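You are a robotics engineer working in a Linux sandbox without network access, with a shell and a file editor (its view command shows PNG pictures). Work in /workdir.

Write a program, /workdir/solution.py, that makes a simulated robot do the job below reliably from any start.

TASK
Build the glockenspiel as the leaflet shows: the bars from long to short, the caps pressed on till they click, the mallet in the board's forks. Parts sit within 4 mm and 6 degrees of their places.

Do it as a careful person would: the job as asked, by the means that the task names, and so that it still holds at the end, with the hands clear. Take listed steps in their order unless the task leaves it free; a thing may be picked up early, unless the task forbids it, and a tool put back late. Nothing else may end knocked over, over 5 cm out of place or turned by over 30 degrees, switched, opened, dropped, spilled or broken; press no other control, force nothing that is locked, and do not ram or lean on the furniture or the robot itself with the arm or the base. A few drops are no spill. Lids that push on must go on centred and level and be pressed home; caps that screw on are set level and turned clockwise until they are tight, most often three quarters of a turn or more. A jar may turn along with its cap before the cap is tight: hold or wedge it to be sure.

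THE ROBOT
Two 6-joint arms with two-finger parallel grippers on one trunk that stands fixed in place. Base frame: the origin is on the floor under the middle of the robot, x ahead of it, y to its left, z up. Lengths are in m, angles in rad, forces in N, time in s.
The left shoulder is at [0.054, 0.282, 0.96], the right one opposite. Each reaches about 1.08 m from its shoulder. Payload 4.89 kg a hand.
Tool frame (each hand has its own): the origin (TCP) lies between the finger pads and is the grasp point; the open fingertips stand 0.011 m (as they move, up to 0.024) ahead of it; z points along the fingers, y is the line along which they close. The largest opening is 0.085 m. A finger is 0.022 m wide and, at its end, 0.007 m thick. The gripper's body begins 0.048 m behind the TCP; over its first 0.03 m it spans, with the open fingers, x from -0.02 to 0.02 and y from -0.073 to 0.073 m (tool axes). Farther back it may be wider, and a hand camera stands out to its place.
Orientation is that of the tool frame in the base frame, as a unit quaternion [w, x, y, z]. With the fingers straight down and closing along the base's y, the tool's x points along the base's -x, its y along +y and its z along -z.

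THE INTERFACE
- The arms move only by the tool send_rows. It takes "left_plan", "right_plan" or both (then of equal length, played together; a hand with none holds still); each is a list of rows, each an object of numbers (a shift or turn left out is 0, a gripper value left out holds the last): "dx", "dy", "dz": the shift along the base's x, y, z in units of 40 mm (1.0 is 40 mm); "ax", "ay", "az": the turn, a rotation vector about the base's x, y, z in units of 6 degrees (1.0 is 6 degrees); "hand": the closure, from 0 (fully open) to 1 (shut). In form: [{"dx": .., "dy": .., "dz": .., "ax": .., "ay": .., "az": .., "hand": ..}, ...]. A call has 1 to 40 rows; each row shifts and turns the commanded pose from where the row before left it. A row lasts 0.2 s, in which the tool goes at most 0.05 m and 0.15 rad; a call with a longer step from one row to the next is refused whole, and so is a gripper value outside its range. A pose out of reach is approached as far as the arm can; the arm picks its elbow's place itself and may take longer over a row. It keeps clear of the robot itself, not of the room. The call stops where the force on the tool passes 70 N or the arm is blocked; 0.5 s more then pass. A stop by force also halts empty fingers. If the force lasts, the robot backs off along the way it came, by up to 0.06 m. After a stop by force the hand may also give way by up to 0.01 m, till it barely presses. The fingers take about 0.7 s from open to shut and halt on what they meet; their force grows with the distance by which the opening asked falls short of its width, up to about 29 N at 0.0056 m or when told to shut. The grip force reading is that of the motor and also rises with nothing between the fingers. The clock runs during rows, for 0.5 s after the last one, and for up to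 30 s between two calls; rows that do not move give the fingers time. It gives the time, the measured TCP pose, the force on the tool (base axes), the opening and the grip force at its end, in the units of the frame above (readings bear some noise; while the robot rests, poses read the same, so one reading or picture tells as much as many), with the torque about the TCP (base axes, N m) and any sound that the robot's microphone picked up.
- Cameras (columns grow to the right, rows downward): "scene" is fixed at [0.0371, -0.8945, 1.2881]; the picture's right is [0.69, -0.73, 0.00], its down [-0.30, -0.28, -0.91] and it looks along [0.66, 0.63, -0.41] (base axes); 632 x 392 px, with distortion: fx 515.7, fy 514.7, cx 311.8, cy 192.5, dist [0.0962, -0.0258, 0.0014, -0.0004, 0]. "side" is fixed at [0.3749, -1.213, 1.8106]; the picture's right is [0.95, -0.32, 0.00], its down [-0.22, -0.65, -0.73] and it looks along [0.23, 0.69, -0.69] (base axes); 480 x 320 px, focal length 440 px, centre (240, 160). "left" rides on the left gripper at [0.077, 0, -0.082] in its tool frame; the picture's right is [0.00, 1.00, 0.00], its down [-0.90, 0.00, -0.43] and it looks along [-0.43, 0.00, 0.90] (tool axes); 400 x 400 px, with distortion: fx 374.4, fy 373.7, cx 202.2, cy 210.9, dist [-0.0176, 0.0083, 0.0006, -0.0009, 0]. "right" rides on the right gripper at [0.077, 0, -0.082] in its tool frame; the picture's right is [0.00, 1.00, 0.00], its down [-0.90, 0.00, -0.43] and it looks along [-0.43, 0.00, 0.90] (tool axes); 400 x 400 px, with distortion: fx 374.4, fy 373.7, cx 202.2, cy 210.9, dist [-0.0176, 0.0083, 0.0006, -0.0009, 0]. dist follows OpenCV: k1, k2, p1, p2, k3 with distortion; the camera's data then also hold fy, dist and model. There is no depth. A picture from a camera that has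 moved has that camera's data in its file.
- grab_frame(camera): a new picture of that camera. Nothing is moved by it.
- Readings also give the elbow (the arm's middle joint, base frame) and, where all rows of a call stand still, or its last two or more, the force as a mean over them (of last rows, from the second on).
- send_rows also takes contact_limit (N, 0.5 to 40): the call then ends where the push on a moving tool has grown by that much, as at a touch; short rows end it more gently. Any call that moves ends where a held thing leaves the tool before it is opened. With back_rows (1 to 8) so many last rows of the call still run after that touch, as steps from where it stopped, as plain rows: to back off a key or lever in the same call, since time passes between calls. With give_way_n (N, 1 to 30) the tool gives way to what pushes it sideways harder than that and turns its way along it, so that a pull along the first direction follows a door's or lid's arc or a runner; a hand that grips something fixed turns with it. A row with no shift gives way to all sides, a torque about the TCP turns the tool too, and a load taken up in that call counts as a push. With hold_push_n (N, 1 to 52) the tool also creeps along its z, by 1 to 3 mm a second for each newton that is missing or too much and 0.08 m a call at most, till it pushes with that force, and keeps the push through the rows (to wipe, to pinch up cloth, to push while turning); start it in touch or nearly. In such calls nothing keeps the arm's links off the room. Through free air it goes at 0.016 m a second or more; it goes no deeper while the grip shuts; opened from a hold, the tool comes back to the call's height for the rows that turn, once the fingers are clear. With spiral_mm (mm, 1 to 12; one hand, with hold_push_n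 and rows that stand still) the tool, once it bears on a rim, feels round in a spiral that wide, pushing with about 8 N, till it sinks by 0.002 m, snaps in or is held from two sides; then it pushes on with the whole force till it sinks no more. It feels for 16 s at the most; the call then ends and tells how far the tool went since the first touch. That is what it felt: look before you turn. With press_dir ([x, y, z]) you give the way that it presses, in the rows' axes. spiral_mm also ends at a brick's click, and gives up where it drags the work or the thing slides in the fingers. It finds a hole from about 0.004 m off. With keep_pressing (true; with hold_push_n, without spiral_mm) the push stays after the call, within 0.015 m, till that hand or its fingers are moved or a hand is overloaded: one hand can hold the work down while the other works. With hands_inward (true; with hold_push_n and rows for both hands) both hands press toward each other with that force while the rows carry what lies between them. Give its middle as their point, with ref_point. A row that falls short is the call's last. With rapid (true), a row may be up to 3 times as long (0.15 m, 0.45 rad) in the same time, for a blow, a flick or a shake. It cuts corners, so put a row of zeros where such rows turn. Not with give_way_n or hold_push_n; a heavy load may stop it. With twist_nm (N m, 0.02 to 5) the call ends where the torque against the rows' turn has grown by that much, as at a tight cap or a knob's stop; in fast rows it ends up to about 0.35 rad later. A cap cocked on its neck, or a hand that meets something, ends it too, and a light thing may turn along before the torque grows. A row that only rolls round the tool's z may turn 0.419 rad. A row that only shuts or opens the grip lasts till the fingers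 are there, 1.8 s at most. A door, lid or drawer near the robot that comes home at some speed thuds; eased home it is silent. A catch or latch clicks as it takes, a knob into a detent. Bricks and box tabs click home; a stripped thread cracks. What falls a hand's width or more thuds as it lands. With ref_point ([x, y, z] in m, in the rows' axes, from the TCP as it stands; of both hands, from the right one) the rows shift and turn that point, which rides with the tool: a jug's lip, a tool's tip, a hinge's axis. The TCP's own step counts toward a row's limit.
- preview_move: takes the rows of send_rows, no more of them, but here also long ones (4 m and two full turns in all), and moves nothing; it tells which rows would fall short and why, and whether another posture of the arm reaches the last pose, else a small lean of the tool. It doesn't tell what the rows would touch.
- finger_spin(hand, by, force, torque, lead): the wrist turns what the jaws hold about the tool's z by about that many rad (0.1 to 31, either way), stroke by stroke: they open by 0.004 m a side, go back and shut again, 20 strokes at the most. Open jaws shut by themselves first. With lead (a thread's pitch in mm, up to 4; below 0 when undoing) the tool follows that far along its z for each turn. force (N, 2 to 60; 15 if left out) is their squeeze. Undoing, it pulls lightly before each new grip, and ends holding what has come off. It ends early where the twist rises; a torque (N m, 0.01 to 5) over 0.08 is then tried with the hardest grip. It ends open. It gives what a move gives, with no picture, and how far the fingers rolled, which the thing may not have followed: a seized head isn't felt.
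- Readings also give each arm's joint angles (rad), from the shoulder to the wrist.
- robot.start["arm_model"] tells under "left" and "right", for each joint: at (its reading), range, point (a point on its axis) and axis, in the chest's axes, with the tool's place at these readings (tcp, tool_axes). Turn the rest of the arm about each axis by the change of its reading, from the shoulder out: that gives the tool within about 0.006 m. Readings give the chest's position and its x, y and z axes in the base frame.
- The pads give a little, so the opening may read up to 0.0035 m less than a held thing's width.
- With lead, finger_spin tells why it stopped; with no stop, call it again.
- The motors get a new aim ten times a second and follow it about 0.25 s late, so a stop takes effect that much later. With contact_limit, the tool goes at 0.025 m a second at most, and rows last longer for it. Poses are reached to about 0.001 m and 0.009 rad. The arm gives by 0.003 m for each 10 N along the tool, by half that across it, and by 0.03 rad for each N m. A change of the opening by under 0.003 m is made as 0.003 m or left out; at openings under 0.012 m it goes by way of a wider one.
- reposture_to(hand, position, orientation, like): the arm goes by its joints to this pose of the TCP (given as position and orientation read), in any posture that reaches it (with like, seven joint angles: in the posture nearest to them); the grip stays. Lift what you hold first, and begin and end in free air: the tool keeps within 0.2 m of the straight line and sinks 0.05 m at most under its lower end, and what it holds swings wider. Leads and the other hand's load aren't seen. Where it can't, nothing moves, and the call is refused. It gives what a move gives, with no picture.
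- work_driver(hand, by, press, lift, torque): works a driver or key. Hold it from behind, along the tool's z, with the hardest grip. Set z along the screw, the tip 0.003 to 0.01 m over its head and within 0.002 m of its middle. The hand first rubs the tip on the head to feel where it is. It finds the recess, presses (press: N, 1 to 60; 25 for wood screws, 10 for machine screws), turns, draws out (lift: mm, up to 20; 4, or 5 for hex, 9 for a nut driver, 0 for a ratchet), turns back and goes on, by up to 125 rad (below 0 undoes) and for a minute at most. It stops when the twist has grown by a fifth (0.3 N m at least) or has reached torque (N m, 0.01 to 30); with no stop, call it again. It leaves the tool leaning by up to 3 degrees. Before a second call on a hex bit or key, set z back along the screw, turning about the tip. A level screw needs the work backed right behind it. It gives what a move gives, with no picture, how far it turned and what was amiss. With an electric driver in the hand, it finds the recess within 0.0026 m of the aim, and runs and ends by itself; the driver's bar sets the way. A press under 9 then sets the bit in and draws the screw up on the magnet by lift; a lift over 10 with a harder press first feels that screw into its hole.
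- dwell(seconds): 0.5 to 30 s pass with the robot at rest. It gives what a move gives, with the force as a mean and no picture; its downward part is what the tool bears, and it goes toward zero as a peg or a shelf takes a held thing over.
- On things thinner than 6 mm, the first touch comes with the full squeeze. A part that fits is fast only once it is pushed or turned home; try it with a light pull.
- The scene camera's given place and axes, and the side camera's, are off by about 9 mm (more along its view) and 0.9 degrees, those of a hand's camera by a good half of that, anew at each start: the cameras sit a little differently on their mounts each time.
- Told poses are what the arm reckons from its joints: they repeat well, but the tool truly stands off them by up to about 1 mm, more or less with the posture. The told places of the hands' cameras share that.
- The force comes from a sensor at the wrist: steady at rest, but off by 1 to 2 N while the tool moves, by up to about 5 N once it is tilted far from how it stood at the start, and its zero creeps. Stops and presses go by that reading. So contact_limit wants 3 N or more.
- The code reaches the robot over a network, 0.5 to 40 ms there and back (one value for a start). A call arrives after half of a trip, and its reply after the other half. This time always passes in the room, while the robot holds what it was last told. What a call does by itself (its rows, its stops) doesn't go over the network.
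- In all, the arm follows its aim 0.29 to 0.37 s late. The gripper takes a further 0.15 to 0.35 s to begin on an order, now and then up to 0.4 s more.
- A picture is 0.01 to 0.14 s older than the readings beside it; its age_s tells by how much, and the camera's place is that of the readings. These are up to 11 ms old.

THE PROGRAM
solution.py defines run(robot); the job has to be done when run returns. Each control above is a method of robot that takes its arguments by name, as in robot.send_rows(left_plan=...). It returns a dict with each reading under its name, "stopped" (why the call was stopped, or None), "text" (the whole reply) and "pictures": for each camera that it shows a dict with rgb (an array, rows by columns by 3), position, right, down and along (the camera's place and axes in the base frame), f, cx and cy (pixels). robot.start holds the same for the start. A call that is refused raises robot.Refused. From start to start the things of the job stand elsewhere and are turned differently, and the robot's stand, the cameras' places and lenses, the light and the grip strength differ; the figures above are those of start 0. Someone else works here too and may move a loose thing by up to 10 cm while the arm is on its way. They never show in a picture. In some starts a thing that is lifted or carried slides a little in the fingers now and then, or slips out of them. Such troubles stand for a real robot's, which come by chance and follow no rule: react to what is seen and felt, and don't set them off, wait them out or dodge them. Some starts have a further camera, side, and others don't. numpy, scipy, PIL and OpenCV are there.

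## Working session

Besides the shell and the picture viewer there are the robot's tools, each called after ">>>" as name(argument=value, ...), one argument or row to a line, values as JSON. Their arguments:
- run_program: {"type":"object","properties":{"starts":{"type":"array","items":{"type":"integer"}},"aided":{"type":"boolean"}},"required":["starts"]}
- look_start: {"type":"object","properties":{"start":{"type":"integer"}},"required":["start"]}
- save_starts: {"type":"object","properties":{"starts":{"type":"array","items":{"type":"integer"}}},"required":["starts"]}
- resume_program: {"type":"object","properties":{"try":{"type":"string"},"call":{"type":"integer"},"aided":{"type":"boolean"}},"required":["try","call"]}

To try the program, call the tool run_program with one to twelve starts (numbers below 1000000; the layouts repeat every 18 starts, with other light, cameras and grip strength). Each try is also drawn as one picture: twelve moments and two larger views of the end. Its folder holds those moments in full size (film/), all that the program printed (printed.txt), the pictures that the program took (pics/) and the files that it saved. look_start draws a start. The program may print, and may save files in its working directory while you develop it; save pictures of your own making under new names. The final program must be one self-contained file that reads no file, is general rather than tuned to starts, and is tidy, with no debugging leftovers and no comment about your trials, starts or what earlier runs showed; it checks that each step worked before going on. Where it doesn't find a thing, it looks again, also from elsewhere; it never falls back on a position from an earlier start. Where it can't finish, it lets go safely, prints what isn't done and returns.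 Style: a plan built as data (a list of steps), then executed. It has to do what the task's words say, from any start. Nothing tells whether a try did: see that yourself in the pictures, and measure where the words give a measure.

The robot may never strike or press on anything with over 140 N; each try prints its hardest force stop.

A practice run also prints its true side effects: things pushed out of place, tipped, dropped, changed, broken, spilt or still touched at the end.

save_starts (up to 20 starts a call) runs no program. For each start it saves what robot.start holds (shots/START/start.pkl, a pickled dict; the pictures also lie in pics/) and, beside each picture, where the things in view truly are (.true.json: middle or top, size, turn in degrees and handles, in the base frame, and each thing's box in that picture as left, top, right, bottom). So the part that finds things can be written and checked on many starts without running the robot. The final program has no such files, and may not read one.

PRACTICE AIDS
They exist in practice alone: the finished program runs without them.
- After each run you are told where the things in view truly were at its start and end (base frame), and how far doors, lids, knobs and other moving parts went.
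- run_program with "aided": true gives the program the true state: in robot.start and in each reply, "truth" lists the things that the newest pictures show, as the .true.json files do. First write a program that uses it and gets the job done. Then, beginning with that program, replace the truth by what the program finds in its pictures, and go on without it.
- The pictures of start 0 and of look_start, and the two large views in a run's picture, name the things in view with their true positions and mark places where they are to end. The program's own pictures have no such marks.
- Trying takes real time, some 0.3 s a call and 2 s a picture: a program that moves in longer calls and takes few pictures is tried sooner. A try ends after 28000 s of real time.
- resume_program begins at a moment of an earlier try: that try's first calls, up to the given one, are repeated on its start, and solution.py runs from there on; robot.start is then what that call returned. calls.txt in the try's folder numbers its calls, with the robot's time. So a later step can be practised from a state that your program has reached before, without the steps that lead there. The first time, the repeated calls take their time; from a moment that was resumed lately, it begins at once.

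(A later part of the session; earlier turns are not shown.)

>>> run_program(
  starts=[10,11,13,15,16,36,25,24],
)

```text
start 10: the program ran to its end; ended at 749 s after 522 calls; force stops 0; side effects: none; picture: runs/024_start10/film.png
truly, at the start (base frame, m): glockenspiel board middle [0.803, -0.112, 0.735], turned -92.0 degrees; red felted rail middle [0.78, -0.318, 0.739], turned 2.0 degrees; green felted rail middle [0.715, -0.392, 0.736], turned 3.0 degrees; red bar middle [0.668, 0.207, 0.734], turned -88.0 degrees; orange bar middle [0.879, 0.198, 0.734], turned -111.0 degrees; yellow bar middle [0.671, 0.097, 0.734], turned -88.0 degrees; green bar middle [0.919, 0.3, 0.734], turned -111.0 degrees; teal bar middle [0.859, 0.147, 0.734], turned -111.0 degrees; blue bar middle [0.666, 0.262, 0.734], turned -88.0 degrees; purple bar middle [0.899, 0.249, 0.734], turned -111.0 degrees; pink bar middle [0.669, 0.152, 0.734], turned -88.0 degrees; mallet middle [0.61, -0.083, 0.741], turned -91.0 degrees; pin cap middle [0.651, -0.23, 0.726], turned 166.0 degrees; pin cap middle [0.604, -0.236, 0.726], turned 96.0 degrees; pin cap middle [0.905, -0.389, 0.726], turned 164.0 degrees; pin cap middle [0.595, -0.299, 0.726], turned 177.0 degrees
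truly, at the end (base frame, m): glockenspiel board middle [0.804, -0.111, 0.735], turned -92.0 degrees; red felted rail middle [0.861, -0.112, 0.748], turned 85.0 degrees; green felted rail middle [0.785, -0.11, 0.745], turned 92.0 degrees; red bar middle [0.827, 0.002, 0.753], turned -92.0 degrees; orange bar middle [0.826, -0.03, 0.753], turned -92.0 degrees; yellow bar middle [0.825, -0.063, 0.753], turned -92.0 degrees; green bar middle [0.824, -0.094, 0.753], turned -92.0 degrees; teal bar middle [0.823, -0.127, 0.753], turned -91.0 degrees; blue bar middle [0.822, -0.159, 0.753], turned -92.0 degrees; purple bar middle [0.82, -0.191, 0.753], turned -92.0 degrees; pink bar middle [0.82, -0.223, 0.753], turned -92.0 degrees; mallet middle [0.709, -0.107, 0.746], turned -91.0 degrees; pin cap middle [0.87, 0.0, 0.763], turned 149.0 degrees; pin cap middle [0.868, -0.032, 0.763], turned 140.0 degrees; pin cap middle [0.865, -0.064, 0.763], turned -152.0 degrees; pin cap middle [0.862, -0.096, 0.763], turned -140.0 degrees
Trying to fit the cap 7: it slipped out of the fingers.

start 11: the program ran to its end; ended at 645 s after 448 calls; force stops 0; side effects: none; picture: runs/024_start11/film.png
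truly, at the start (base frame, m): glockenspiel board middle [0.813, 0.015, 0.735], turned -86.0 degrees; red felted rail middle [0.84, -0.196, 0.739], turned 175.0 degrees; green felted rail middle [0.764, -0.283, 0.736], turned 176.0 degrees; red bar middle [0.674, 0.335, 0.734], turned -91.0 degrees; orange bar middle [0.879, 0.273, 0.734], turned -91.0 degrees; yellow bar middle [0.671, 0.225, 0.734], turned -91.0 degrees; green bar middle [0.881, 0.383, 0.734], turned -91.0 degrees; teal bar middle [0.878, 0.218, 0.734], turned -91.0 degrees; blue bar middle [0.675, 0.39, 0.734], turned -91.0 degrees; purple bar middle [0.88, 0.328, 0.734], turned -91.0 degrees; pink bar middle [0.672, 0.28, 0.734], turned -91.0 degrees; mallet middle [0.623, 0.078, 0.741], turned -94.0 degrees; pin cap middle [0.697, -0.412, 0.726], turned -131.0 degrees; pin cap middle [0.626, -0.155, 0.726], turned 69.0 degrees; pin cap middle [0.877, -0.385, 0.726], turned -3.0 degrees; pin cap middle [0.633, -0.102, 0.726], turned 26.0 degrees
truly, at the end (base frame, m): glockenspiel board middle [0.815, 0.017, 0.735], turned -86.0 degrees; red felted rail middle [0.871, 0.021, 0.748], turned -90.0 degrees; green felted rail middle [0.795, 0.016, 0.745], turned -83.0 degrees; red bar middle [0.827, 0.13, 0.753], turned -87.0 degrees; orange bar middle [0.828, 0.099, 0.753], turned -87.0 degrees; yellow bar middle [0.831, 0.066, 0.753], turned -86.0 degrees; green bar middle [0.832, 0.034, 0.753], turned -86.0 degrees; teal bar middle [0.835, 0.004, 0.753], turned -86.0 degrees; blue bar middle [0.836, -0.029, 0.753], turned -87.0 degrees; purple bar middle [0.838, -0.06, 0.753], turned -86.0 degrees; pink bar middle [0.84, -0.094, 0.753], turned -86.0 degrees; mallet middle [0.721, 0.012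, 0.746], turned -87.0 degrees; pin cap middle [0.871, -0.027, 0.763], turned -67.0 degrees; pin cap middle [0.87, 0.101, 0.763], turned 28.0 degrees; pin cap middle [0.871, 0.037, 0.763], turned 61.0 degrees; pin cap middle [0.87, 0.133, 0.763], turned 15.0 degrees

start 13: the program ran to its end; ended at 1191 s after 627 calls; force stops 0; side effects: none; picture: runs/024_start13/film.png
truly, at the start (base frame, m): glockenspiel board middle [0.788, 0.07, 0.735], turned -88.0 degrees; red felted rail middle [0.744, -0.156, 0.739], turned -11.0 degrees; green felted rail middle [0.756, -0.222, 0.736], turned 2.0 degrees; red bar middle [0.694, 0.382, 0.734], turned -92.0 degrees; orange bar middle [0.877, 0.342, 0.734], turned -76.0 degrees; yellow bar middle [0.69, 0.272, 0.734], turned -92.0 degrees; green bar middle [0.849, 0.449, 0.734], turned -76.0 degrees; teal bar middle [0.89, 0.289, 0.734], turned -76.0 degrees; blue bar middle [0.696, 0.437, 0.734], turned -92.0 degrees; purple bar middle [0.863, 0.396, 0.734], turned -76.0 degrees; pink bar middle [0.692, 0.327, 0.734], turned -92.0 degrees; mallet middle [0.61, 0.091, 0.741], turned -85.0 degrees; pin cap middle [0.675, -0.337, 0.726], turned 132.0 degrees; pin cap middle [0.881, -0.262, 0.726], turned 97.0 degrees; pin cap middle [0.81, -0.269, 0.726], turned -25.0 degrees; pin cap middle [0.954, -0.037, 0.726], turned 163.0 degrees
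truly, at the end (base frame, m): glockenspiel board middle [0.788, 0.07, 0.735], turned -88.0 degrees; red felted rail middle [0.744, -0.156, 0.739], turned -11.0 degrees; green felted rail middle [0.756, -0.222, 0.736], turned 2.0 degrees; red bar middle [0.694, 0.382, 0.734], turned -92.0 degrees; orange bar middle [0.877, 0.342, 0.734], turned -76.0 degrees; yellow bar middle [0.69, 0.272, 0.734], turned -92.0 degrees; green bar middle [0.849, 0.449, 0.734], turned -76.0 degrees; teal bar middle [0.89, 0.289, 0.734], turned -76.0 degrees; blue bar middle [0.696, 0.437, 0.734], turned -92.0 degrees; purple bar middle [0.863, 0.396, 0.734], turned -76.0 degrees; pink bar middle [0.692, 0.327, 0.734], turned -92.0 degrees; mallet middle [0.61, 0.091, 0.741], turned -85.0 degrees; pin cap middle [0.675, -0.337, 0.726], turned 132.0 degrees; pin cap middle [0.881, -0.262, 0.726], turned 97.0 degrees; pin cap middle [0.81, -0.269, 0.726], turned -25.0 degrees; pin cap middle [0.954, -0.037, 0.726], turned 163.0 degrees
Trying to find the parts: the cap 8 is nowhere to be seen.
Trying to find the parts: the cap 8 is nowhere to be seen.
Trying to find the parts: the cap 8 is nowhere to be seen.
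Trying to find the parts: the cap 8 is nowhere to be seen.
Not done: find the parts; fit the red rail; fit the green rail; fit the red bar; fit the orange bar; fit the yellow bar; fit the green bar; fit the teal bar; fit the blue bar; fit the purple bar; fit the pink bar; fit the cap 1; press cap 1 home; fit the cap 2; press cap 2 home; fit the cap 3; press cap 3 home; fit the cap 4; press cap 4 home; fit the cap 5; press cap 5 home; fit the cap 6; press cap 6 home; fit the cap 7; press cap 7 home; fit the cap 8; press cap 8 home; fit the mallet; check the instrument

start 15: the program ran to its end; ended at 775 s after 555 calls; force stops 0; side effects: none; picture: runs/024_start15/film.png
truly, at the start (base frame, m): glockenspiel board middle [0.882, -0.096, 0.735], turned -105.0 degrees; red felted rail middle [0.805, -0.323, 0.739], turned -2.0 degrees; green felted rail middle [0.849, -0.373, 0.736], turned 2.0 degrees; red bar middle [0.73, 0.285, 0.734], turned -96.0 degrees; orange bar middle [0.908, 0.211, 0.734], turned -108.0 degrees; yellow bar middle [0.719, 0.175, 0.734], turned -96.0 degrees; green bar middle [0.943, 0.316, 0.734], turned -108.0 degrees; teal bar middle [0.891, 0.159, 0.734], turned -108.0 degrees; blue bar middle [0.735, 0.34, 0.734], turned -96.0 degrees; purple bar middle [0.926, 0.264, 0.734], turned -108.0 degrees; pink bar middle [0.725, 0.23, 0.734], turned -96.0 degrees; mallet middle [0.676, -0.18, 0.741], turned -98.0 degrees; pin cap middle [0.696, -0.417, 0.726], turned -54.0 degrees; pin cap middle [0.653, -0.375, 0.726], turned -25.0 degrees; pin cap middle [0.729, -0.471, 0.726], turned 100.0 degrees; pin cap middle [0.633, -0.318, 0.726], turned 139.0 degrees
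truly, at the end (base frame, m): glockenspiel board middle [0.884, -0.095, 0.735], turned -105.0 degrees; red felted rail middle [0.939, -0.108, 0.748], turned 72.0 degrees; green felted rail middle [0.866, -0.089, 0.745], turned 78.0 degrees; red bar middle [0.932, 0.01, 0.753], turned -105.0 degrees; orange bar middle [0.924, -0.022, 0.753], turned -105.0 degrees; yellow bar middle [0.916, -0.052, 0.753], turned -105.0 degrees; green bar middle [0.907, -0.083, 0.753], turned -106.0 degrees; teal bar middle [0.899, -0.114, 0.753], turned -105.0 degrees; blue bar middle [0.891, -0.144, 0.753], turned -105.0 degrees; purple bar middle [0.882, -0.176, 0.753], turned -105.0 degrees; pink bar middle [0.874, -0.207, 0.753], turned -105.0 degrees; mallet middle [0.793, -0.068, 0.746], turned -105.0 degrees; pin cap middle [0.924, -0.154, 0.763], turned -11.0 degrees; pin cap middle [0.944, -0.093, 0.763], turned 20.0 degrees; pin cap middle [0.914, -0.184, 0.763], turned 173.0 degrees; pin cap middle [0.964, -0.032, 0.763], turned 167.0 degrees

start 16: the program ran to its end; ended at 724 s after 506 calls; force stops 0; side effects: none; picture: runs/024_start16/film.png
truly, at the start (base frame, m): glockenspiel board middle [0.777, -0.079, 0.735], turned -91.0 degrees; red felted rail middle [0.766, -0.26, 0.739], turned 0.0 degrees; green felted rail middle [0.777, -0.297, 0.736], turned 0.0 degrees; red bar middle [0.666, 0.275, 0.734], turned -90.0 degrees; orange bar middle [0.869, 0.257, 0.734], turned -117.0 degrees; yellow bar middle [0.665, 0.165, 0.734], turned -90.0 degrees; green bar middle [0.918, 0.355, 0.734], turned -117.0 degrees; teal bar middle [0.844, 0.207, 0.734], turned -117.0 degrees; blue bar middle [0.667, 0.33, 0.734], turned -90.0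 degrees; purple bar middle [0.893, 0.306, 0.734], turned -117.0 degrees; pink bar middle [0.666, 0.22, 0.734], turned -90.0 degrees; mallet middle [0.609, -0.029, 0.741], turned -84.0 degrees; pin cap middle [0.786, -0.355, 0.726], turned -26.0 degrees; pin cap middle [0.983, -0.326, 0.726], turned -72.0 degrees; pin cap middle [0.953, -0.086, 0.726], turned 126.0 degrees; pin cap middle [0.731, -0.433, 0.726], turned 84.0 degrees
truly, at the end (base frame, m): glockenspiel board middle [0.778, -0.078, 0.735], turned -91.0 degrees; red felted rail middle [0.834, -0.078, 0.748], turned 86.0 degrees; green felted rail middle [0.758, -0.077, 0.745], turned 92.0 degrees; red bar middle [0.799, 0.035, 0.753], turned -91.0 degrees; orange bar middle [0.798, 0.002, 0.753], turned -91.0 degrees; yellow bar middle [0.797, -0.029, 0.753], turned -90.0 degrees; green bar middle [0.797, -0.061, 0.753], turned -91.0 degrees; teal bar middle [0.796, -0.093, 0.753], turned -91.0 degrees; blue bar middle [0.796, -0.124, 0.753], turned -91.0 degrees; purple bar middle [0.795, -0.157, 0.753], turned -91.0 degrees; pink bar middle [0.794, -0.189, 0.753], turned -91.0 degrees; mallet middle [0.683, -0.075, 0.746], turned -91.0 degrees; pin cap middle [0.838, -0.03, 0.763], turned 19.0 degrees; pin cap middle [0.835, -0.062, 0.763], turned -19.0 degrees; pin cap middle [0.843, 0.034, 0.763], turned 94.0 degrees; pin cap middle [0.828, -0.158, 0.763], turned 143.0 degrees
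Trying to fit the cap 4: it slipped out of the fingers.

start 36: the program ran to its end; ended at 655 s after 446 calls; force stops 0; side effects: none; picture: runs/024_start36/film.png
truly, at the start (base frame, m): glockenspiel board middle [0.827, -0.09, 0.735], turned -93.0 degrees; red felted rail middle [0.769, -0.329, 0.739], turned -178.0 degrees; green felted rail middle [0.881, -0.572, 0.736], turned -76.0 degrees; red bar middle [0.717, 0.245, 0.734], turned -98.0 degrees; orange bar middle [0.97, 0.206, 0.734], turned -90.0 degrees; yellow bar middle [0.701, 0.136, 0.734], turned -98.0 degrees; green bar middle [0.97, 0.316, 0.734], turned -90.0 degrees; teal bar middle [0.97, 0.151, 0.734], turned -90.0 degrees; blue bar middle [0.725, 0.299, 0.734], turned -98.0 degrees; purple bar middle [0.97, 0.261, 0.734], turned -90.0 degrees; pink bar middle [0.709, 0.19, 0.734], turned -98.0 degrees; mallet middle [0.662, -0.013, 0.741], turned -96.0 degrees; pin cap middle [0.677, -0.386, 0.726], turned -179.0 degrees; pin cap middle [0.758, -0.42, 0.726], turned -43.0 degrees; pin cap middle [0.813, -0.366, 0.726], turned -170.0 degrees; pin cap middle [0.723, -0.387, 0.726], turned 35.0 degrees
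truly, at the end (base frame, m): glockenspiel board middle [0.828, -0.089, 0.735], turned -93.0 degrees; red felted rail middle [0.884, -0.092, 0.748], turned -97.0 degrees; green felted rail middle [0.809, -0.087, 0.745], turned 90.0 degrees; red bar middle [0.853, 0.022, 0.753], turned -93.0 degrees; orange bar middle [0.852, -0.009, 0.753], turned -93.0 degrees; yellow bar middle [0.85, -0.041, 0.753], turned -93.0 degrees; green bar middle [0.848, -0.073, 0.753], turned -93.0 degrees; teal bar middle [0.846, -0.105, 0.753], turned -93.0 degrees; blue bar middle [0.844, -0.137, 0.753], turned -93.0 degrees; purple bar middle [0.842, -0.169, 0.753], turned -93.0 degrees; pink bar middle [0.84, -0.201, 0.753], turned -93.0 degrees; mallet middle [0.733, -0.082, 0.746], turned -93.0 degrees; pin cap middle [0.875, -0.171, 0.763], turned -123.0 degrees; pin cap middle [0.879, -0.139, 0.763], turned 14.0 degrees; pin cap middle [0.897, 0.02, 0.763], turned -34.0 degrees; pin cap middle [0.872, -0.203, 0.763], turned -72.0 degrees

start 25: the program ran to its end; ended at 965 s after 665 calls; force stops 0; side effects: none; picture: runs/024_start25/film.png
truly, at the start (base frame, m): glockenspiel board middle [0.791, -0.004, 0.735], turned -91.0 degrees; red felted rail middle [0.736, -0.21, 0.739], turned 2.0 degrees; green felted rail middle [0.765, -0.262, 0.736], turned 0.0 degrees; red bar middle [0.678, 0.302, 0.734], turned -87.0 degrees; orange bar middle [0.856, 0.303, 0.734], turned -89.0 degrees; yellow bar middle [0.684, 0.192, 0.734], turned -87.0 degrees; green bar middle [0.853, 0.413, 0.734], turned -89.0 degrees; teal bar middle [0.857, 0.248, 0.734], turned -89.0 degrees; blue bar middle [0.675, 0.357, 0.734], turned -87.0 degrees;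 purple bar middle [0.854, 0.358, 0.734], turned -89.0 degrees; pink bar middle [0.681, 0.247, 0.734], turned -87.0 degrees; mallet middle [0.594, 0.025, 0.741], turned -95.0 degrees; pin cap middle [0.784, -0.342, 0.726], turned 5.0 degrees; pin cap middle [0.635, -0.348, 0.726], turned -167.0 degrees; pin cap middle [0.878, -0.314, 0.726], turned -30.0 degrees; pin cap middle [0.953, -0.25, 0.726], turned -89.0 degrees
truly, at the end (base frame, m): glockenspiel board middle [0.793, -0.004, 0.735], turned -91.0 degrees; red felted rail middle [0.849, -0.004, 0.748], turned 86.0 degrees; green felted rail middle [0.773, -0.003, 0.745], turned 92.0 degrees; red bar middle [0.813, 0.109, 0.753], turned -91.0 degrees; orange bar middle [0.812, 0.076, 0.753], turned -91.0 degrees; yellow bar middle [0.812, 0.045, 0.753], turned -90.0 degrees; green bar middle [0.811, 0.013, 0.753], turned -91.0 degrees; teal bar middle [0.811, -0.019, 0.753], turned -90.0 degrees; blue bar middle [0.811, -0.052, 0.753], turned -90.0 degrees; purple bar middle [0.81, -0.083, 0.753], turned -91.0 degrees; pink bar middle [0.81, -0.116, 0.753], turned -91.0 degrees; mallet middle [0.697, -0.002, 0.746], turned -91.0 degrees; pin cap middle [0.843, -0.084, 0.763], turned 49.0 degrees; pin cap middle [0.841, -0.116, 0.763], turned -122.0 degrees; pin cap middle [0.848, -0.02, 0.763], turned 44.0 degrees; pin cap middle [0.85, 0.012, 0.763], turned -45.0 degrees
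Trying to fit the orange bar: the orange bar doesn't lie in the hand as it should.
Trying to fit the cap 2: it slipped out of the fingers.

start 24: the program ran to its end; ended at 679 s after 469 calls; force stops 0; side effects: none; picture: runs/024_start24/film.png
truly, at the start (base frame, m): glockenspiel board middle [0.79, 0.06, 0.735], turned -92.0 degrees; red felted rail middle [0.727, -0.158, 0.739], turned 0.0 degrees; green felted rail middle [0.872, -0.389, 0.736], turned 166.0 degrees; red bar middle [0.646, 0.395, 0.734], turned -89.0 degrees; orange bar middle [0.825, 0.354, 0.734], turned -88.0 degrees; yellow bar middle [0.649, 0.285, 0.734], turned -89.0 degrees; green bar middle [0.821, 0.464, 0.734], turned -88.0 degrees; teal bar middle [0.827, 0.299, 0.734], turned -88.0 degrees; blue bar middle [0.645, 0.45, 0.734], turned -89.0 degrees; purple bar middle [0.823, 0.409, 0.734], turned -88.0 degrees; pink bar middle [0.648, 0.34, 0.734], turned -89.0 degrees; mallet middle [0.6, 0.061, 0.741], turned -92.0 degrees; pin cap middle [1.002, -0.291, 0.726], turned 132.0 degrees; pin cap middle [0.698, -0.327, 0.726], turned 36.0 degrees; pin cap middle [0.645, -0.238, 0.726], turned 114.0 degrees; pin cap middle [0.935, -0.177, 0.726], turned -14.0 degrees
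truly, at the end (base frame, m): glockenspiel board middle [0.791, 0.061, 0.735], turned -92.0 degrees; red felted rail middle [0.847, 0.058, 0.748], turned -96.0 degrees; green felted rail middle [0.771, 0.062, 0.745], turned -89.0 degrees; red bar middle [0.814, 0.173, 0.753], turned -93.0 degrees; orange bar middle [0.812, 0.141, 0.753], turned -93.0 degrees; yellow bar middle [0.811, 0.109, 0.753], turned -92.0 degrees; green bar middle [0.81, 0.077, 0.753], turned -93.0 degrees; teal bar middle [0.808, 0.045, 0.753], turned -93.0 degrees; blue bar middle [0.807, 0.014, 0.753], turned -93.0 degrees; purple bar middle [0.806, -0.019, 0.753], turned -93.0 degrees; pink bar middle [0.804, -0.051, 0.753], turned -93.0 degrees; mallet middle [0.696, 0.065, 0.746], turned -92.0 degrees; pin cap middle [0.839, -0.021, 0.763], turned -169.0 degrees; pin cap middle [0.836, -0.053, 0.763], turned 80.0 degrees; pin cap middle [0.842, 0.01, 0.763], turned -174.0 degrees; pin cap middle [0.851, 0.106, 0.763], turned 29.0 degrees
```

```bash
cd /workdir && ls && ls runs 2>/dev/null | tail -20
```

```text
alltruth.py
build.py
cam0_left.pkl
cam0_right.pkl
colstat.py
d_drop.py
d_leaf.py
d_log.py
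d_near.py
d_resume.py
d_settle.py
d_survey.py
d_truth.py
dev.py
dig.py
edit.py
lib0.py
lib1.py
log.txt
mkresume.py
model_shots.pkl
mont.py
ov.py
p_right.pkl
pfit.py
pics
reach.py
replay.py
retrack.py
runs
shots
solution.py
src
start0
t1.py
t10.py
t11.py
t2.py
t20.py
t21.py
t22.py
t23.py
t24.py
t3.py
t4.py
t5.py
t6.py
t7.py
t8.py
t9.py
texam.py
theld.py
tmal.py
tmal2.py
tplan.py
trail.py
tstick.py
tstock.py
v
018_start5
018_start9
019_start17
020_start27
020_start30
020_start53
020_start6
020_start7
020_start8
021_start8
022_start8
023_start8
024_start10
024_start11
024_start13
024_start15
024_start16
024_start24
024_start25
024_start36
```

```bash
cd /workdir && cat dig.py && cat dev.py && wc -l src/*.py
```

```text
# digest of runs: python3 dig.py 016 017 ...
import sys,glob,re,numpy as np
for a in sys.argv[1:]:
    d=glob.glob('/workdir/runs/%s*'%a)[0]; L=open(d+'/log.txt').read().split('\n'); step=''; low={}; out=[]; sup={}; seat=[]; spir=0; held={}; snaps=0; fmax=0
    nums=lambda s:np.array([float(x) for x in re.findall(r'-?\d+\.\d+',s)])
    for l in L:
        if l.startswith('STEP'): step=l[5:].split(' after')[0].replace('fit the ','')
        if l.startswith('TROUBLE'): out.append(l[8:])
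        if 'Traceback' in l: out.append('CRASH')
        if 'snap' in l: snaps+=1
        if l.startswith('   #') and "'heard'" in l and 'snap' not in l: out.append(step+' '+l.split()[0]+' '+l[l.index("'heard'"):][:40])
        if ' lower ' in l and 'contact_limit' in l: low[step]=low.get(step,0)+1
        if 'spiral' in l: spir+=1
        m=re.match(r'  fit see_held (.*) \[(\d+)\].* d (\(.*\)) sup (\S+) n(\d+)',l)
        if m and int(m[5])>held.get(m[2],(0,0,0,-1))[3]: held[m[2]]=(m[1],nums(m[3]),float(m[4]),int(m[5]))
        m=re.match(r'  (track|seated|fit confirm) .*sup (\S+)',l)
        if m: sup.setdefault(m[1],[]).append(float(m[2]))
        m=re.match(r'  seated (.*) \[.*\] (\(.*\))',l)
        if m: seat.append(np.abs(nums(m[2])))
    print('==',d.split('/')[-1],L[-2],'snaps',snaps,'spirals',spir,'relower',{k:v for k,v in low.items() if v>1},'minsup',{k[-4:]:min(v) for k,v in sup.items()},'seat',np.max(seat,0).round(1) if seat else '')
    for n,(name,dd,s,c) in held.items():
        if np.abs(dd[:3]).max()>1.8 or np.abs(dd[3:]).max()>2 or s<(0.5 if 'cap' in name else 0.8): out.append('%s held %s %s %.2f'%(n,name,dd.round(1).tolist(),s))
    for o in out[:14]: print('  ',o)
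import zlib,glob,pickle,json,os,sys
import numpy as np,cv2
exec(compile(''.join(open(f).read() for f in sorted(glob.glob('/workdir/src/*.py'))),'joined','exec'))
MOUNT=np.eye(4); MOUNT[:3,:3]=Rotation.from_matrix(np.array([[0,1,0],[-0.903,0,-0.43],[-0.43,0,0.903]]).T).as_matrix(); MOUNT[:3,3]=[0.077,0,-0.082]
def mkview(d,cam,w=0.085): return View(d,cam).behind([(told_pose(d)@inverse(MOUNT),b) for b in finger_boxes(w)])
def draw(view,items,sc=3,mask=False,reach=2,crop=None):
    im=cv2.resize(np.ascontiguousarray(view.picture['rgb']),None,fx=sc,fy=sc,interpolation=cv2.INTER_CUBIC)
    f=lambda p:tuple(int(round(x)) for x in np.clip((p+0.5)*sc-0.5,-5000,5000))
    fr=view.free
    if mask:
        cs,_=cv2.findContours(cv2.resize((fr<0.5).astype(np.uint8),None,fx=sc,fy=sc,interpolation=cv2.INTER_NEAREST),cv2.RETR_LIST,cv2.CHAIN_APPROX_SIMPLE); cv2.drawContours(im,cs,-1,(0,255,255),1)
    for ol,fp in items:
        eye=apply(inverse(fp),view.eye)
        for s in ol:
            for P,T,N,c in s.edges(eye):
                for a,b in zip(view.project(apply(fp,P-T*0.0005)),view.project(apply(fp,P+T*0.0005))): cv2.line(im,f(a),f(b),(0,255,0),1)
        if reach:
            for p in sight(view,ol,fp,reach).pixels: cv2.circle(im,f(p),1,(255,0,255),-1)
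    if crop is not None:
        x0,y0,x1,y1=[int(c*sc) for c in crop]; im=im[y0:y1,x0:x1]
    return im
def save(ims,cols,out='/workdir/v/a.png'):
    h=max(i.shape[0] for i in ims);w=max(i.shape[1] for i in ims)
    W=np.zeros((h*((len(ims)+cols-1)//cols),w*cols,3),np.uint8)
    for k,i in enumerate(ims): W[(k//cols)*h:(k//cols)*h+i.shape[0],(k%cols)*w:(k%cols)*w+i.shape[1]]=i
    cv2.imwrite(out,W[...,::-1])
def fmt(T): return '(%.1f %.1f %.1f | yaw %.2f tilt %.2f)'%(*(T[:3,3]*1000),np.degrees(yaw_of(T)),np.degrees(tilt_of(T)))
def fd(d): return '(%.2f %.2f %.2f | %.2f %.2f %.2f)'%(*(d[:3]*1000),*np.degrees(d[3:]))

def deser(o): return [globals()[n](**{k:(deser(v) if k=='outline' else list(zip(*v)) if k=='hiders' else v) for k,v in d.items()}) for n,d in o]
class Run:
    def __init__(s,name):
        s.dir=sorted(glob.glob('/workdir/runs/%s*'%name))[0]; s.start,s.rec=pickle.load(open(s.dir+'/rec.pkl','rb'))
        s.fits=pickle.load(open(s.dir+'/fits.pkl','rb')) if os.path.exists(s.dir+'/fits.pkl') else []
        ps=sorted([f for f in glob.glob(s.dir+'/pics/*.png') if not os.path.basename(f).startswith('000_')],key=lambda f:int(os.path.basename(f).split('_')[0]))
        gs=[i+1 for i,c in enumerate(s.rec) if c[2]['pictures']]; s.png=dict(zip(gs,ps[-len(gs):]))
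    def reply(s,n):
        r=dict(s.rec[n-1][2]); r['pictures']={c:dict(p,rgb=cv2.imread(s.png[n])[...,::-1].copy()) for c,p in r['pictures'].items()}; return r
    def pic(s,n): return list(s.reply(n)['pictures'].values())[0]
    def fit(s,n,who=None,k=-1):
        d=[f for f in s.fits if f['n']==n and (who is None or f['who']==who)][k]; return s.mk(d)
    def mk(s,d,ol=True):
        vs=[]
        for c,off,g,fr in d['views']:
            v=View(s.pic(c),Camera(off,g)); v.free=np.unpackbits(np.frombuffer(zlib.decompress(fr),np.uint8))[:v.free.size].reshape(v.free.shape).astype(np.float32); vs.append(v)
        f=Fit(deser(d['outline']) if ol else None,d['guess'],d['slack'],vs,None,d['pose'],d['count'],d['count'],d['count']/max(d['sup'],1e-3))
        f.kids=[(deser(o),p) for o,p in d.get('kids',[])]; return f
class Fake:
    Refused=KeyError
    def __init__(s,run): s.run=run; s.n=0; s.start=run.start
    def __getattr__(s,name):
        def call(**k):
            s.n+=1
            if s.n>len(s.run.rec) or s.run.rec[s.n-1][0]!=name: raise StopIteration('replay diverged at %d'%s.n)
            return s.run.reply(s.n)
        return call
@dataclass
class Disc:
    centre: tuple
    radius: float
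    cue: str = "dark"
    def edges(self, eye): yield arc(np.array(self.centre), self.radius, self.cue)
  260 src/a_kit.py
  152 src/b_parts.py
  306 src/c_vision.py
  165 src/d_finding.py
  110 src/e_arms.py
  167 src/f_grasps.py
  355 src/g_bench.py
  317 src/h_build.py
 1832 total
```

```bash
cd /workdir && cat src/a_kit.py src/b_parts.py
```

```text
"""Build the glockenspiel: rails on the board, bars on the rails, caps on the pins, mallet in the forks.

Parts are found in the hand cameras' pictures by colour and then measured by fitting their known
outlines to the edges seen. Poses are 4 x 4 matrices in the base frame; lengths are in metres.
"""
from copy import copy
from dataclasses import dataclass, field
from functools import cached_property
from itertools import product

import cv2
import numpy as np
from scipy.spatial.transform import Rotation

MM = 0.001
DEG = np.pi / 180
UP = np.array([0.0, 0.0, 1.0])


# ---------------------------------------------------------------- poses

def pose(place=(0, 0, 0), turn=(0, 0, 0)):
    """The pose with this position and rotation vector."""
    matrix = np.eye(4)
    matrix[:3, :3] = Rotation.from_rotvec(turn).as_matrix()
    matrix[:3, 3] = place
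    return matrix


def level(place, yaw=0.0):
    return pose(place, (0, 0, yaw))


def inverse(matrix):
    return np.linalg.inv(matrix)


def apply(matrix, points):
    return np.asarray(points, float) @ matrix[:3, :3].T + matrix[:3, 3]


def shifted(matrix, shift):
    return pose(shift) @ matrix


def raised(matrix, height):
    return shifted(matrix, height * UP)


def turned(matrix, yaw):
    """The pose, turned about its own z."""
    return matrix @ level((0, 0, 0), yaw)


def turn_of(matrix):
    return Rotation.from_matrix(matrix[:3, :3]).as_rotvec()


def yaw_of(matrix):
    return np.arctan2(matrix[1, 0], matrix[0, 0])


def tilt_of(matrix):
    return np.arccos(np.clip(matrix[2, 2], -1, 1))


def heading(yaw):
    return np.array([np.cos(yaw), np.sin(yaw), 0.0])


def unit(vectors):
    return vectors / np.maximum(np.linalg.norm(vectors, axis=-1, keepdims=True), 1e-12)


def apart(a, b):
    """Distance between two places, seen from above."""
    return np.linalg.norm((np.asarray(a) - b)[..., :2], axis=-1)


# ---------------------------------------------------------------- boxes
# A box is its three ranges in its own frame. The room that a thing takes is a list of (pose, box) pairs.

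def corners(box):
    return np.array(list(product(*box)))


def carried(frame, room):
    return [(frame @ place, box) for place, box in room]


def solids(room):
    """Middles, axes (as rows) and half sizes of the boxes."""
    frames, boxes = map(np.array, zip(*room))
    axes = frames[:, :3, :3].transpose(0, 2, 1)
    return frames[:, :3, 3] + np.einsum("bi,bik->bk", boxes.mean(2), axes), axes, np.ptp(boxes, axis=2) / 2


def gaps(first, second):
    """For each pair of boxes, how far apart they are at least; below zero where they overlap."""
    (middle_a, axes_a, half_a), (middle_b, axes_b, half_b) = solids(first), solids(second)
    axes_a, axes_b = np.broadcast_arrays(axes_a[:, None], axes_b[None])
    crossed = np.cross(axes_a[:, :, :, None], axes_b[:, :, None]).reshape(len(first), len(second), 9, 3)
    axes = unit(np.concatenate([axes_a, axes_b, crossed + 1e-9], axis=2))
    spans = (np.abs(axes @ axes_a.swapaxes(2, 3)) @ half_a[:, None, :, None]
             + np.abs(axes @ axes_b.swapaxes(2, 3)) @ half_b[None, :, :, None])
    return np.max(np.abs(axes @ (middle_b[None] - middle_a[:, None])[..., None]) - spans, axis=(2, 3))


def hidden(points, eye, room):
    """Which of the points the boxes hide from the eye."""
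    if not room:
        return np.zeros(len(points), bool)
    middles, axes, halves = solids(room)
    start = np.einsum("bik,bk->bi", axes, eye - middles)[:, None]
    ray = (points - eye) @ axes.swapaxes(1, 2) + 1e-12
    near, far = (-start - np.sign(ray) * halves[:, None]) / ray, (-start + np.sign(ray) * halves[:, None]) / ray
    return np.any(np.maximum(near.max(2), 0) < np.minimum(far.min(2), 0.995), axis=0)


# ---------------------------------------------------------------- outlines
# An outline gives, for an eye in the part's frame: points on the part's visible edges, the edges'
# directions, the outward directions, and the cue by which such an edge is told in a picture.

EDGE_STEP = 2 * MM


def line(a, b, outward, cue):
    a, b = np.array(a, float), np.array(b, float)
    count = max(2, round(np.linalg.norm(b - a) / EDGE_STEP))
    points = a + (np.arange(count)[:, None] + 0.5) / count * (b - a)
    return points, np.tile(unit(b - a), (count, 1)), np.tile(outward, (count, 1)), cue


def arc(centre, radius, cue, middle=0.0, span=2 * np.pi, axes=((1, 0, 0), (0, 1, 0))):
    count = max(4, round(span * 2.5), round(span * radius / EDGE_STEP))
    angle = middle + ((np.arange(count) + 0.5) / count - 0.5) * span
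    outward = np.c_[np.cos(angle), np.sin(angle)] @ axes
    return centre + radius * outward, np.c_[-np.sin(angle), np.cos(angle)] @ axes, outward, cue


@dataclass
class Slab:
    """The silhouette of a flat box with bevelled edges.

    With `blur` (rad), its sides are shiny and take on other colours. Where one shows, both its edges count,
    or neither if they lie closer together than that.
    """
    length: float
    width: float
    bottom: float
    top: float
    cue: str
    bevel: float = 0.0
    blur: float = 0.0

    def edges(self, eye):
        half = np.array([self.length, self.width, 0]) / 2
        inset = np.array([1, 0, 0, 1]) * self.bevel
        height = np.array([self.top, self.top - self.bevel, self.bottom + self.bevel, self.bottom])
        for axis, sign in product((0, 1), (-1, 1)):
            outward, along = sign * np.eye(3)[axis], np.eye(3)[1 - axis] * (half - MM - self.bevel)
            angle = np.arctan2(half[axis] - inset - sign * eye[axis], eye[2] - height)
            outmost = angle.argmax()
            strip = angle[outmost] - angle[0]
            if strip < 0.002 or not self.blur:
                edges = {outmost: self.cue}
            else:
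                edges = {0: "any", outmost: "any"} if strip > self.blur else {}
            for edge, cue in edges.items():
                middle = outward * (half - inset[edge]) + UP * height[edge]
                yield line(middle - along, middle + along, outward, cue)


@dataclass
class Hole:
    """The mouth of an upright hole. Its far wall is dark; past its near rim anything may show."""
    centre: np.ndarray
    radius: float

    def edges(self, eye):
        near = np.arctan2(*(eye - self.centre)[1::-1])
        yield arc(self.centre, self.radius, "dark", near + np.pi, np.pi)
        yield arc(self.centre, self.radius, "any", near, np.pi)


@dataclass
class Rod:
    """The two flanks of a round rod."""
    a: tuple
    b: tuple
    radius: float
    cue: str

    def edges(self, eye):
        a, b = np.array(self.a), np.array(self.b)
        side = unit(np.cross(b - a, eye - a))
        for outward in (side, -side):
            yield line(a + self.radius * outward, b + self.radius * outward, outward, self.cue)


@dataclass
class Pin:
    """The tapered top of a shiny pin. Its tip counts only where it is seen against the rail's felt."""
    tip: np.ndarray
    felt_top: float
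    felt_colour: str

    def edges(self, eye):
        slope = (self.tip - eye) / max(eye[2] - self.tip[2], MM)
        on_felt = abs(slope[1]) * (self.tip[2] - self.felt_top) < 5 * MM
        cue, shoulder = "not " + self.felt_colour if on_felt else "any", self.tip - 3 * MM * UP
        yield from Rod(shoulder - 4 * MM * UP, shoulder, 2 * MM, cue).edges(eye)
        if on_felt:
            rim = (self.tip, MM) if np.hypot(*slope[:2]) > 0.33 else (shoulder, 2 * MM)
            yield arc(*rim, cue, np.arctan2(slope[1], slope[0]), 90 * DEG)


@dataclass
class Drum:
    """The silhouette of a dark cylinder with rounded edges. An end that faces the eye may be lit."""
    radius: float
    height: float
    rounding: float

    def edges(self, eye):
        low, high = UP * self.rounding, UP * (self.height - self.rounding)
        yield from Rod(low, high, self.radius, "dark").edges(eye)
        for end, out in ((low, -UP), (high, UP)):
            facing = (eye - end) @ out > 0
            middle = np.arctan2(eye[1], eye[0]) + np.pi * facing
            points, along, outward, cue = arc(end, self.radius - self.rounding, "any" if facing else "dark", middle, np.pi)
            normals = unit(np.cross(along, eye - points))
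            normals *= np.sign(np.sum(normals * (outward + out), axis=1))[:, None]
            yield points + self.rounding * normals, along, normals, cue


@dataclass
class Ball:
    centre: tuple
    radius: float
    cue: str

    def edges(self, eye):
        sight = unit(eye - self.centre)
        first = unit(np.cross(sight, (0.6, 0.8, 0)))
        yield arc(np.array(self.centre), self.radius, self.cue, axes=(first, np.cross(sight, first)))


@dataclass
class Piece:
    """An outline, less the edges that the given boxes hide."""
    outline: list
    hiders: list

    def edges(self, eye):
        own = [edge for shape in self.outline for edge in shape.edges(eye)]
        for cue in dict.fromkeys(edge[3] for edge in own):
            columns = [np.vstack(column) for column in zip(*(edge[:3] for edge in own if edge[3] == cue))]
            clear = ~hidden(columns[0], eye, self.hiders)
            yield *(column[clear] for column in columns), cue


# ---------------------------------------------------------------- the kit
# The board's frame has x from the long bars to the short ones and y from the forks to the back.
# Every other part has x along its length. Origins lie in the undersides; the mallet's is on its axis.

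BAR_COLOURS = ("red", "orange", "yellow", "green", "teal", "blue", "purple", "pink")
BOARD_TOP, FELT_TOP, BAR_TOP, CAP_TOP = 9.5, 21.5, 5.0, 13.0
BARS_TOP = BOARD_TOP + FELT_TOP + BAR_TOP
BAR_PITCH, BAR_MIDDLE = 32.0, 17.8
RAIL_SPREAD, RAIL_SLANT = 37.5, 3.32 * DEG
PEG_X, FORK_X, FORK_Y = 136.0, 55.0, -95.0
PIN_TOPS = {"red": 38.0, "green": 32.0}
PIN_XS = [(index - 3.5) * BAR_PITCH / np.cos(RAIL_SLANT) for index in range(8)]
HALF_TURNS = (0.0, np.pi)
BALL, STICK_RADIUS = np.array([91 * MM, 0, 0]), 3.5 * MM
CAP_MIDDLE = CAP_TOP / 2 * MM * UP


def mm(*values):
    return np.array(values, float) * MM


@dataclass
class Patch:
    """The coloured face by which a part is told from above."""
    colour: str
    length: float
    width: float
    height: float


@dataclass
class Hold:
    """How a part is taken: its width between the pads, the heights that they cover, and the choices left."""
    width: float
    low: float
    high: float
    offsets: tuple = (0.0,)
    turns: tuple = HALF_TURNS


@dataclass(eq=False)
class Part:
    """A part of the kit.

    `seat` is its place on the board, `rests` are heights over the table at which it may lie, and
    `rack` is the boxes of what it lies on at the first of them.
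    """
    kind: str
    name: str
    outline: list
    boxes: list
    patch: Patch = None
    hold: Hold = None
    seat: np.ndarray = None
    rests: tuple = (0.0,)
    rack: tuple = ()
    pose: np.ndarray = None
    rack_pose: np.ndarray = None
    fitted: bool = False
    clicked: bool = False

    def room(self, frame=None):
        return [(self.pose if frame is None else frame, box) for box in self.boxes]


def make_board():
    forks = [mm((x - 5, x + 5), (FORK_Y - 9, FORK_Y + 9), (0, 31)) for x in (-FORK_X, FORK_X)]
    return Part("board", "board", [Slab(*mm(310, 225, 0, BOARD_TOP), "warm", bevel=2.3 * MM)],
                [mm((-155, 155), (-112.5, 112.5), (0, BOARD_TOP))] + forks, Patch("wood", *mm(310, 225, BOARD_TOP)))


def make_rail(colour, side):
    """The rail with this felt, at the back (side 1) or the front (side -1)."""
    top = PIN_TOPS[colour]
    outline = [Slab(*mm(254.4, 15.05, 19.8, FELT_TOP), colour)]
    outline += [Hole(mm(x, 0, 20), 4.75 * MM) for x in (-136.2, 136.2)]
    outline += [Pin(mm(x, 0, top), FELT_TOP * MM, colour) for x in PIN_XS]
    boxes = [mm((-147, 147), (-8, 8), (0, FELT_TOP))] + [mm((x - 2, x + 2), (-2, 2), (0, top)) for x in PIN_XS]
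    return Part("rail", f"{colour} rail", outline, boxes, Patch(colour, *mm(254, 16, FELT_TOP)),
                Hold(*mm(16, 7, 20), offsets=mm(0, -30, -60)),
                level(mm(0, BAR_MIDDLE + side * RAIL_SPREAD, BOARD_TOP), -side * RAIL_SLANT), mm(0, BOARD_TOP))


def pin_place(index):
    """Where bar number `index` lies along the board, and how far its holes are from its middle (mm)."""
    x = (index - 3.5) * BAR_PITCH
    return x, RAIL_SPREAD - x * np.tan(RAIL_SLANT)


def make_bar(index):
    colour, length = BAR_COLOURS[index], 159.4 - 6.72 * index
    x, hole = pin_place(index)
    outline = [Slab(*mm(length, 25, 0, BAR_TOP), colour, blur=0.016)]
    outline += [Hole(mm(end * hole, 0, BAR_TOP), 3 * MM) for end in (-1, 1)]
    return Part("bar", f"{colour} bar", outline, [mm((-length / 2, length / 2), (-12.5, 12.5), (0, BAR_TOP))],
                Patch(colour, *mm(length, 25, BAR_TOP)), Hold(*mm(25, -1.5, BAR_TOP), offsets=mm(0, -0.37 * length)),
                level(mm(x, BAR_MIDDLE, BOARD_TOP + FELT_TOP), np.pi / 2), mm(12, 0, BOARD_TOP + FELT_TOP),
                [mm((x - 5, x + 5), (-45, 45), (-12, 0)) for x in (-20, 20)])


def make_cap(index):
    x, hole = pin_place(index)
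    return Part("cap", f"cap {index + 1}", [Drum(*mm(6.5, CAP_TOP, 1.7))], [mm((-6.5, 6.5), (-6.5, 6.5), (0, CAP_TOP))],
                Patch("black", *mm(13, 13, CAP_TOP / 2)), Hold(*mm(13, 3, CAP_TOP), turns=np.arange(24) * 15 * DEG),
                level(mm(x, BAR_MIDDLE + hole, BARS_TOP)), mm(0, BOARD_TOP, BARS_TOP))


def tipped(cap_pose, angle):
    """A cap's pose, turned about the y axis through its middle."""
    return cap_pose @ pose(CAP_MIDDLE, (0, angle, 0)) @ pose(-CAP_MIDDLE)


def make_mallet():
    outline = [Ball(BALL, 11 * MM, "red")]
    boxes = [mm((-102, 80), (-3.5, 3.5), (-3.5, 3.5)), mm((80, 102), (-11, 11), (-11, 11))]
    rack = [mm((-70, 70), (-18, 18), (-22, -17))] + [mm((x - 8, x + 8), (-9, 9), (-22, 8)) for x in (-FORK_X, FORK_X)]
    return Part("mallet", "mallet", outline, boxes, Patch("red", *mm(22, 22, 0)), Hold(*mm(7, -6, 6), mm(32, 20), (0.0,)),
                level(mm(0, FORK_Y, 25.7)), mm(21.5, 11), rack)


# ---------------------------------------------------------------- the hand

FULL_OPENING = 85 * MM
PAD_HALF, PAD_LENGTH = 11 * MM, 38 * MM
BODY_BOXES = [mm((-20, 20), (-73, 73), (-78, -48)), mm((-55, 60), (-45, 45), (-170, -68)),
              mm((60, 108), (-18, 18), (-115, -68)), mm((-60, 120), (-70, 70), (-300, -185))]


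def tip_reach(opening):
    """How far the fingertips stand ahead of the TCP."""
    return np.interp(opening / MM, (17, 25, 34, 42, 59, 85), (24.0, 23.7, 23.0, 22.0, 19.0, 11.0)) * MM


def finger_boxes(opening):
    """Boxes (x, y and z ranges in the tool frame) round the pads, their carriers and the links."""
    gap, tip = opening / 2 / MM, tip_reach(opening) / MM
    one_side = [((-11, 11), (gap, gap + 7.5), (tip - 38, tip)),
                ((-8, 8), (gap + 7, gap + 15), (tip - 38, tip - 9)),
                ((-14, 14), (gap, gap + 20), (tip - 55, tip - 36)),
                ((-14, 14), (gap + 15, gap + 45), (tip - 70, tip - 42))]
    return [mm(x, (sign * y[0], sign * y[1]), z) for x, y, z in one_side for sign in (-1, 1)]


def hand_room(opening):
    return [(np.eye(4), box) for box in finger_boxes(opening) + BODY_BOXES]


def stance(yaw, lean=0.0, cant=0.0):
    """The tool's turn with the fingers down, leaning ahead along `yaw` and canted sideways; the camera is behind."""
    return level((0, 0, 0), yaw) @ pose(turn=(cant, 0, 0)) @ pose(turn=(0, np.pi - lean, 0))
```

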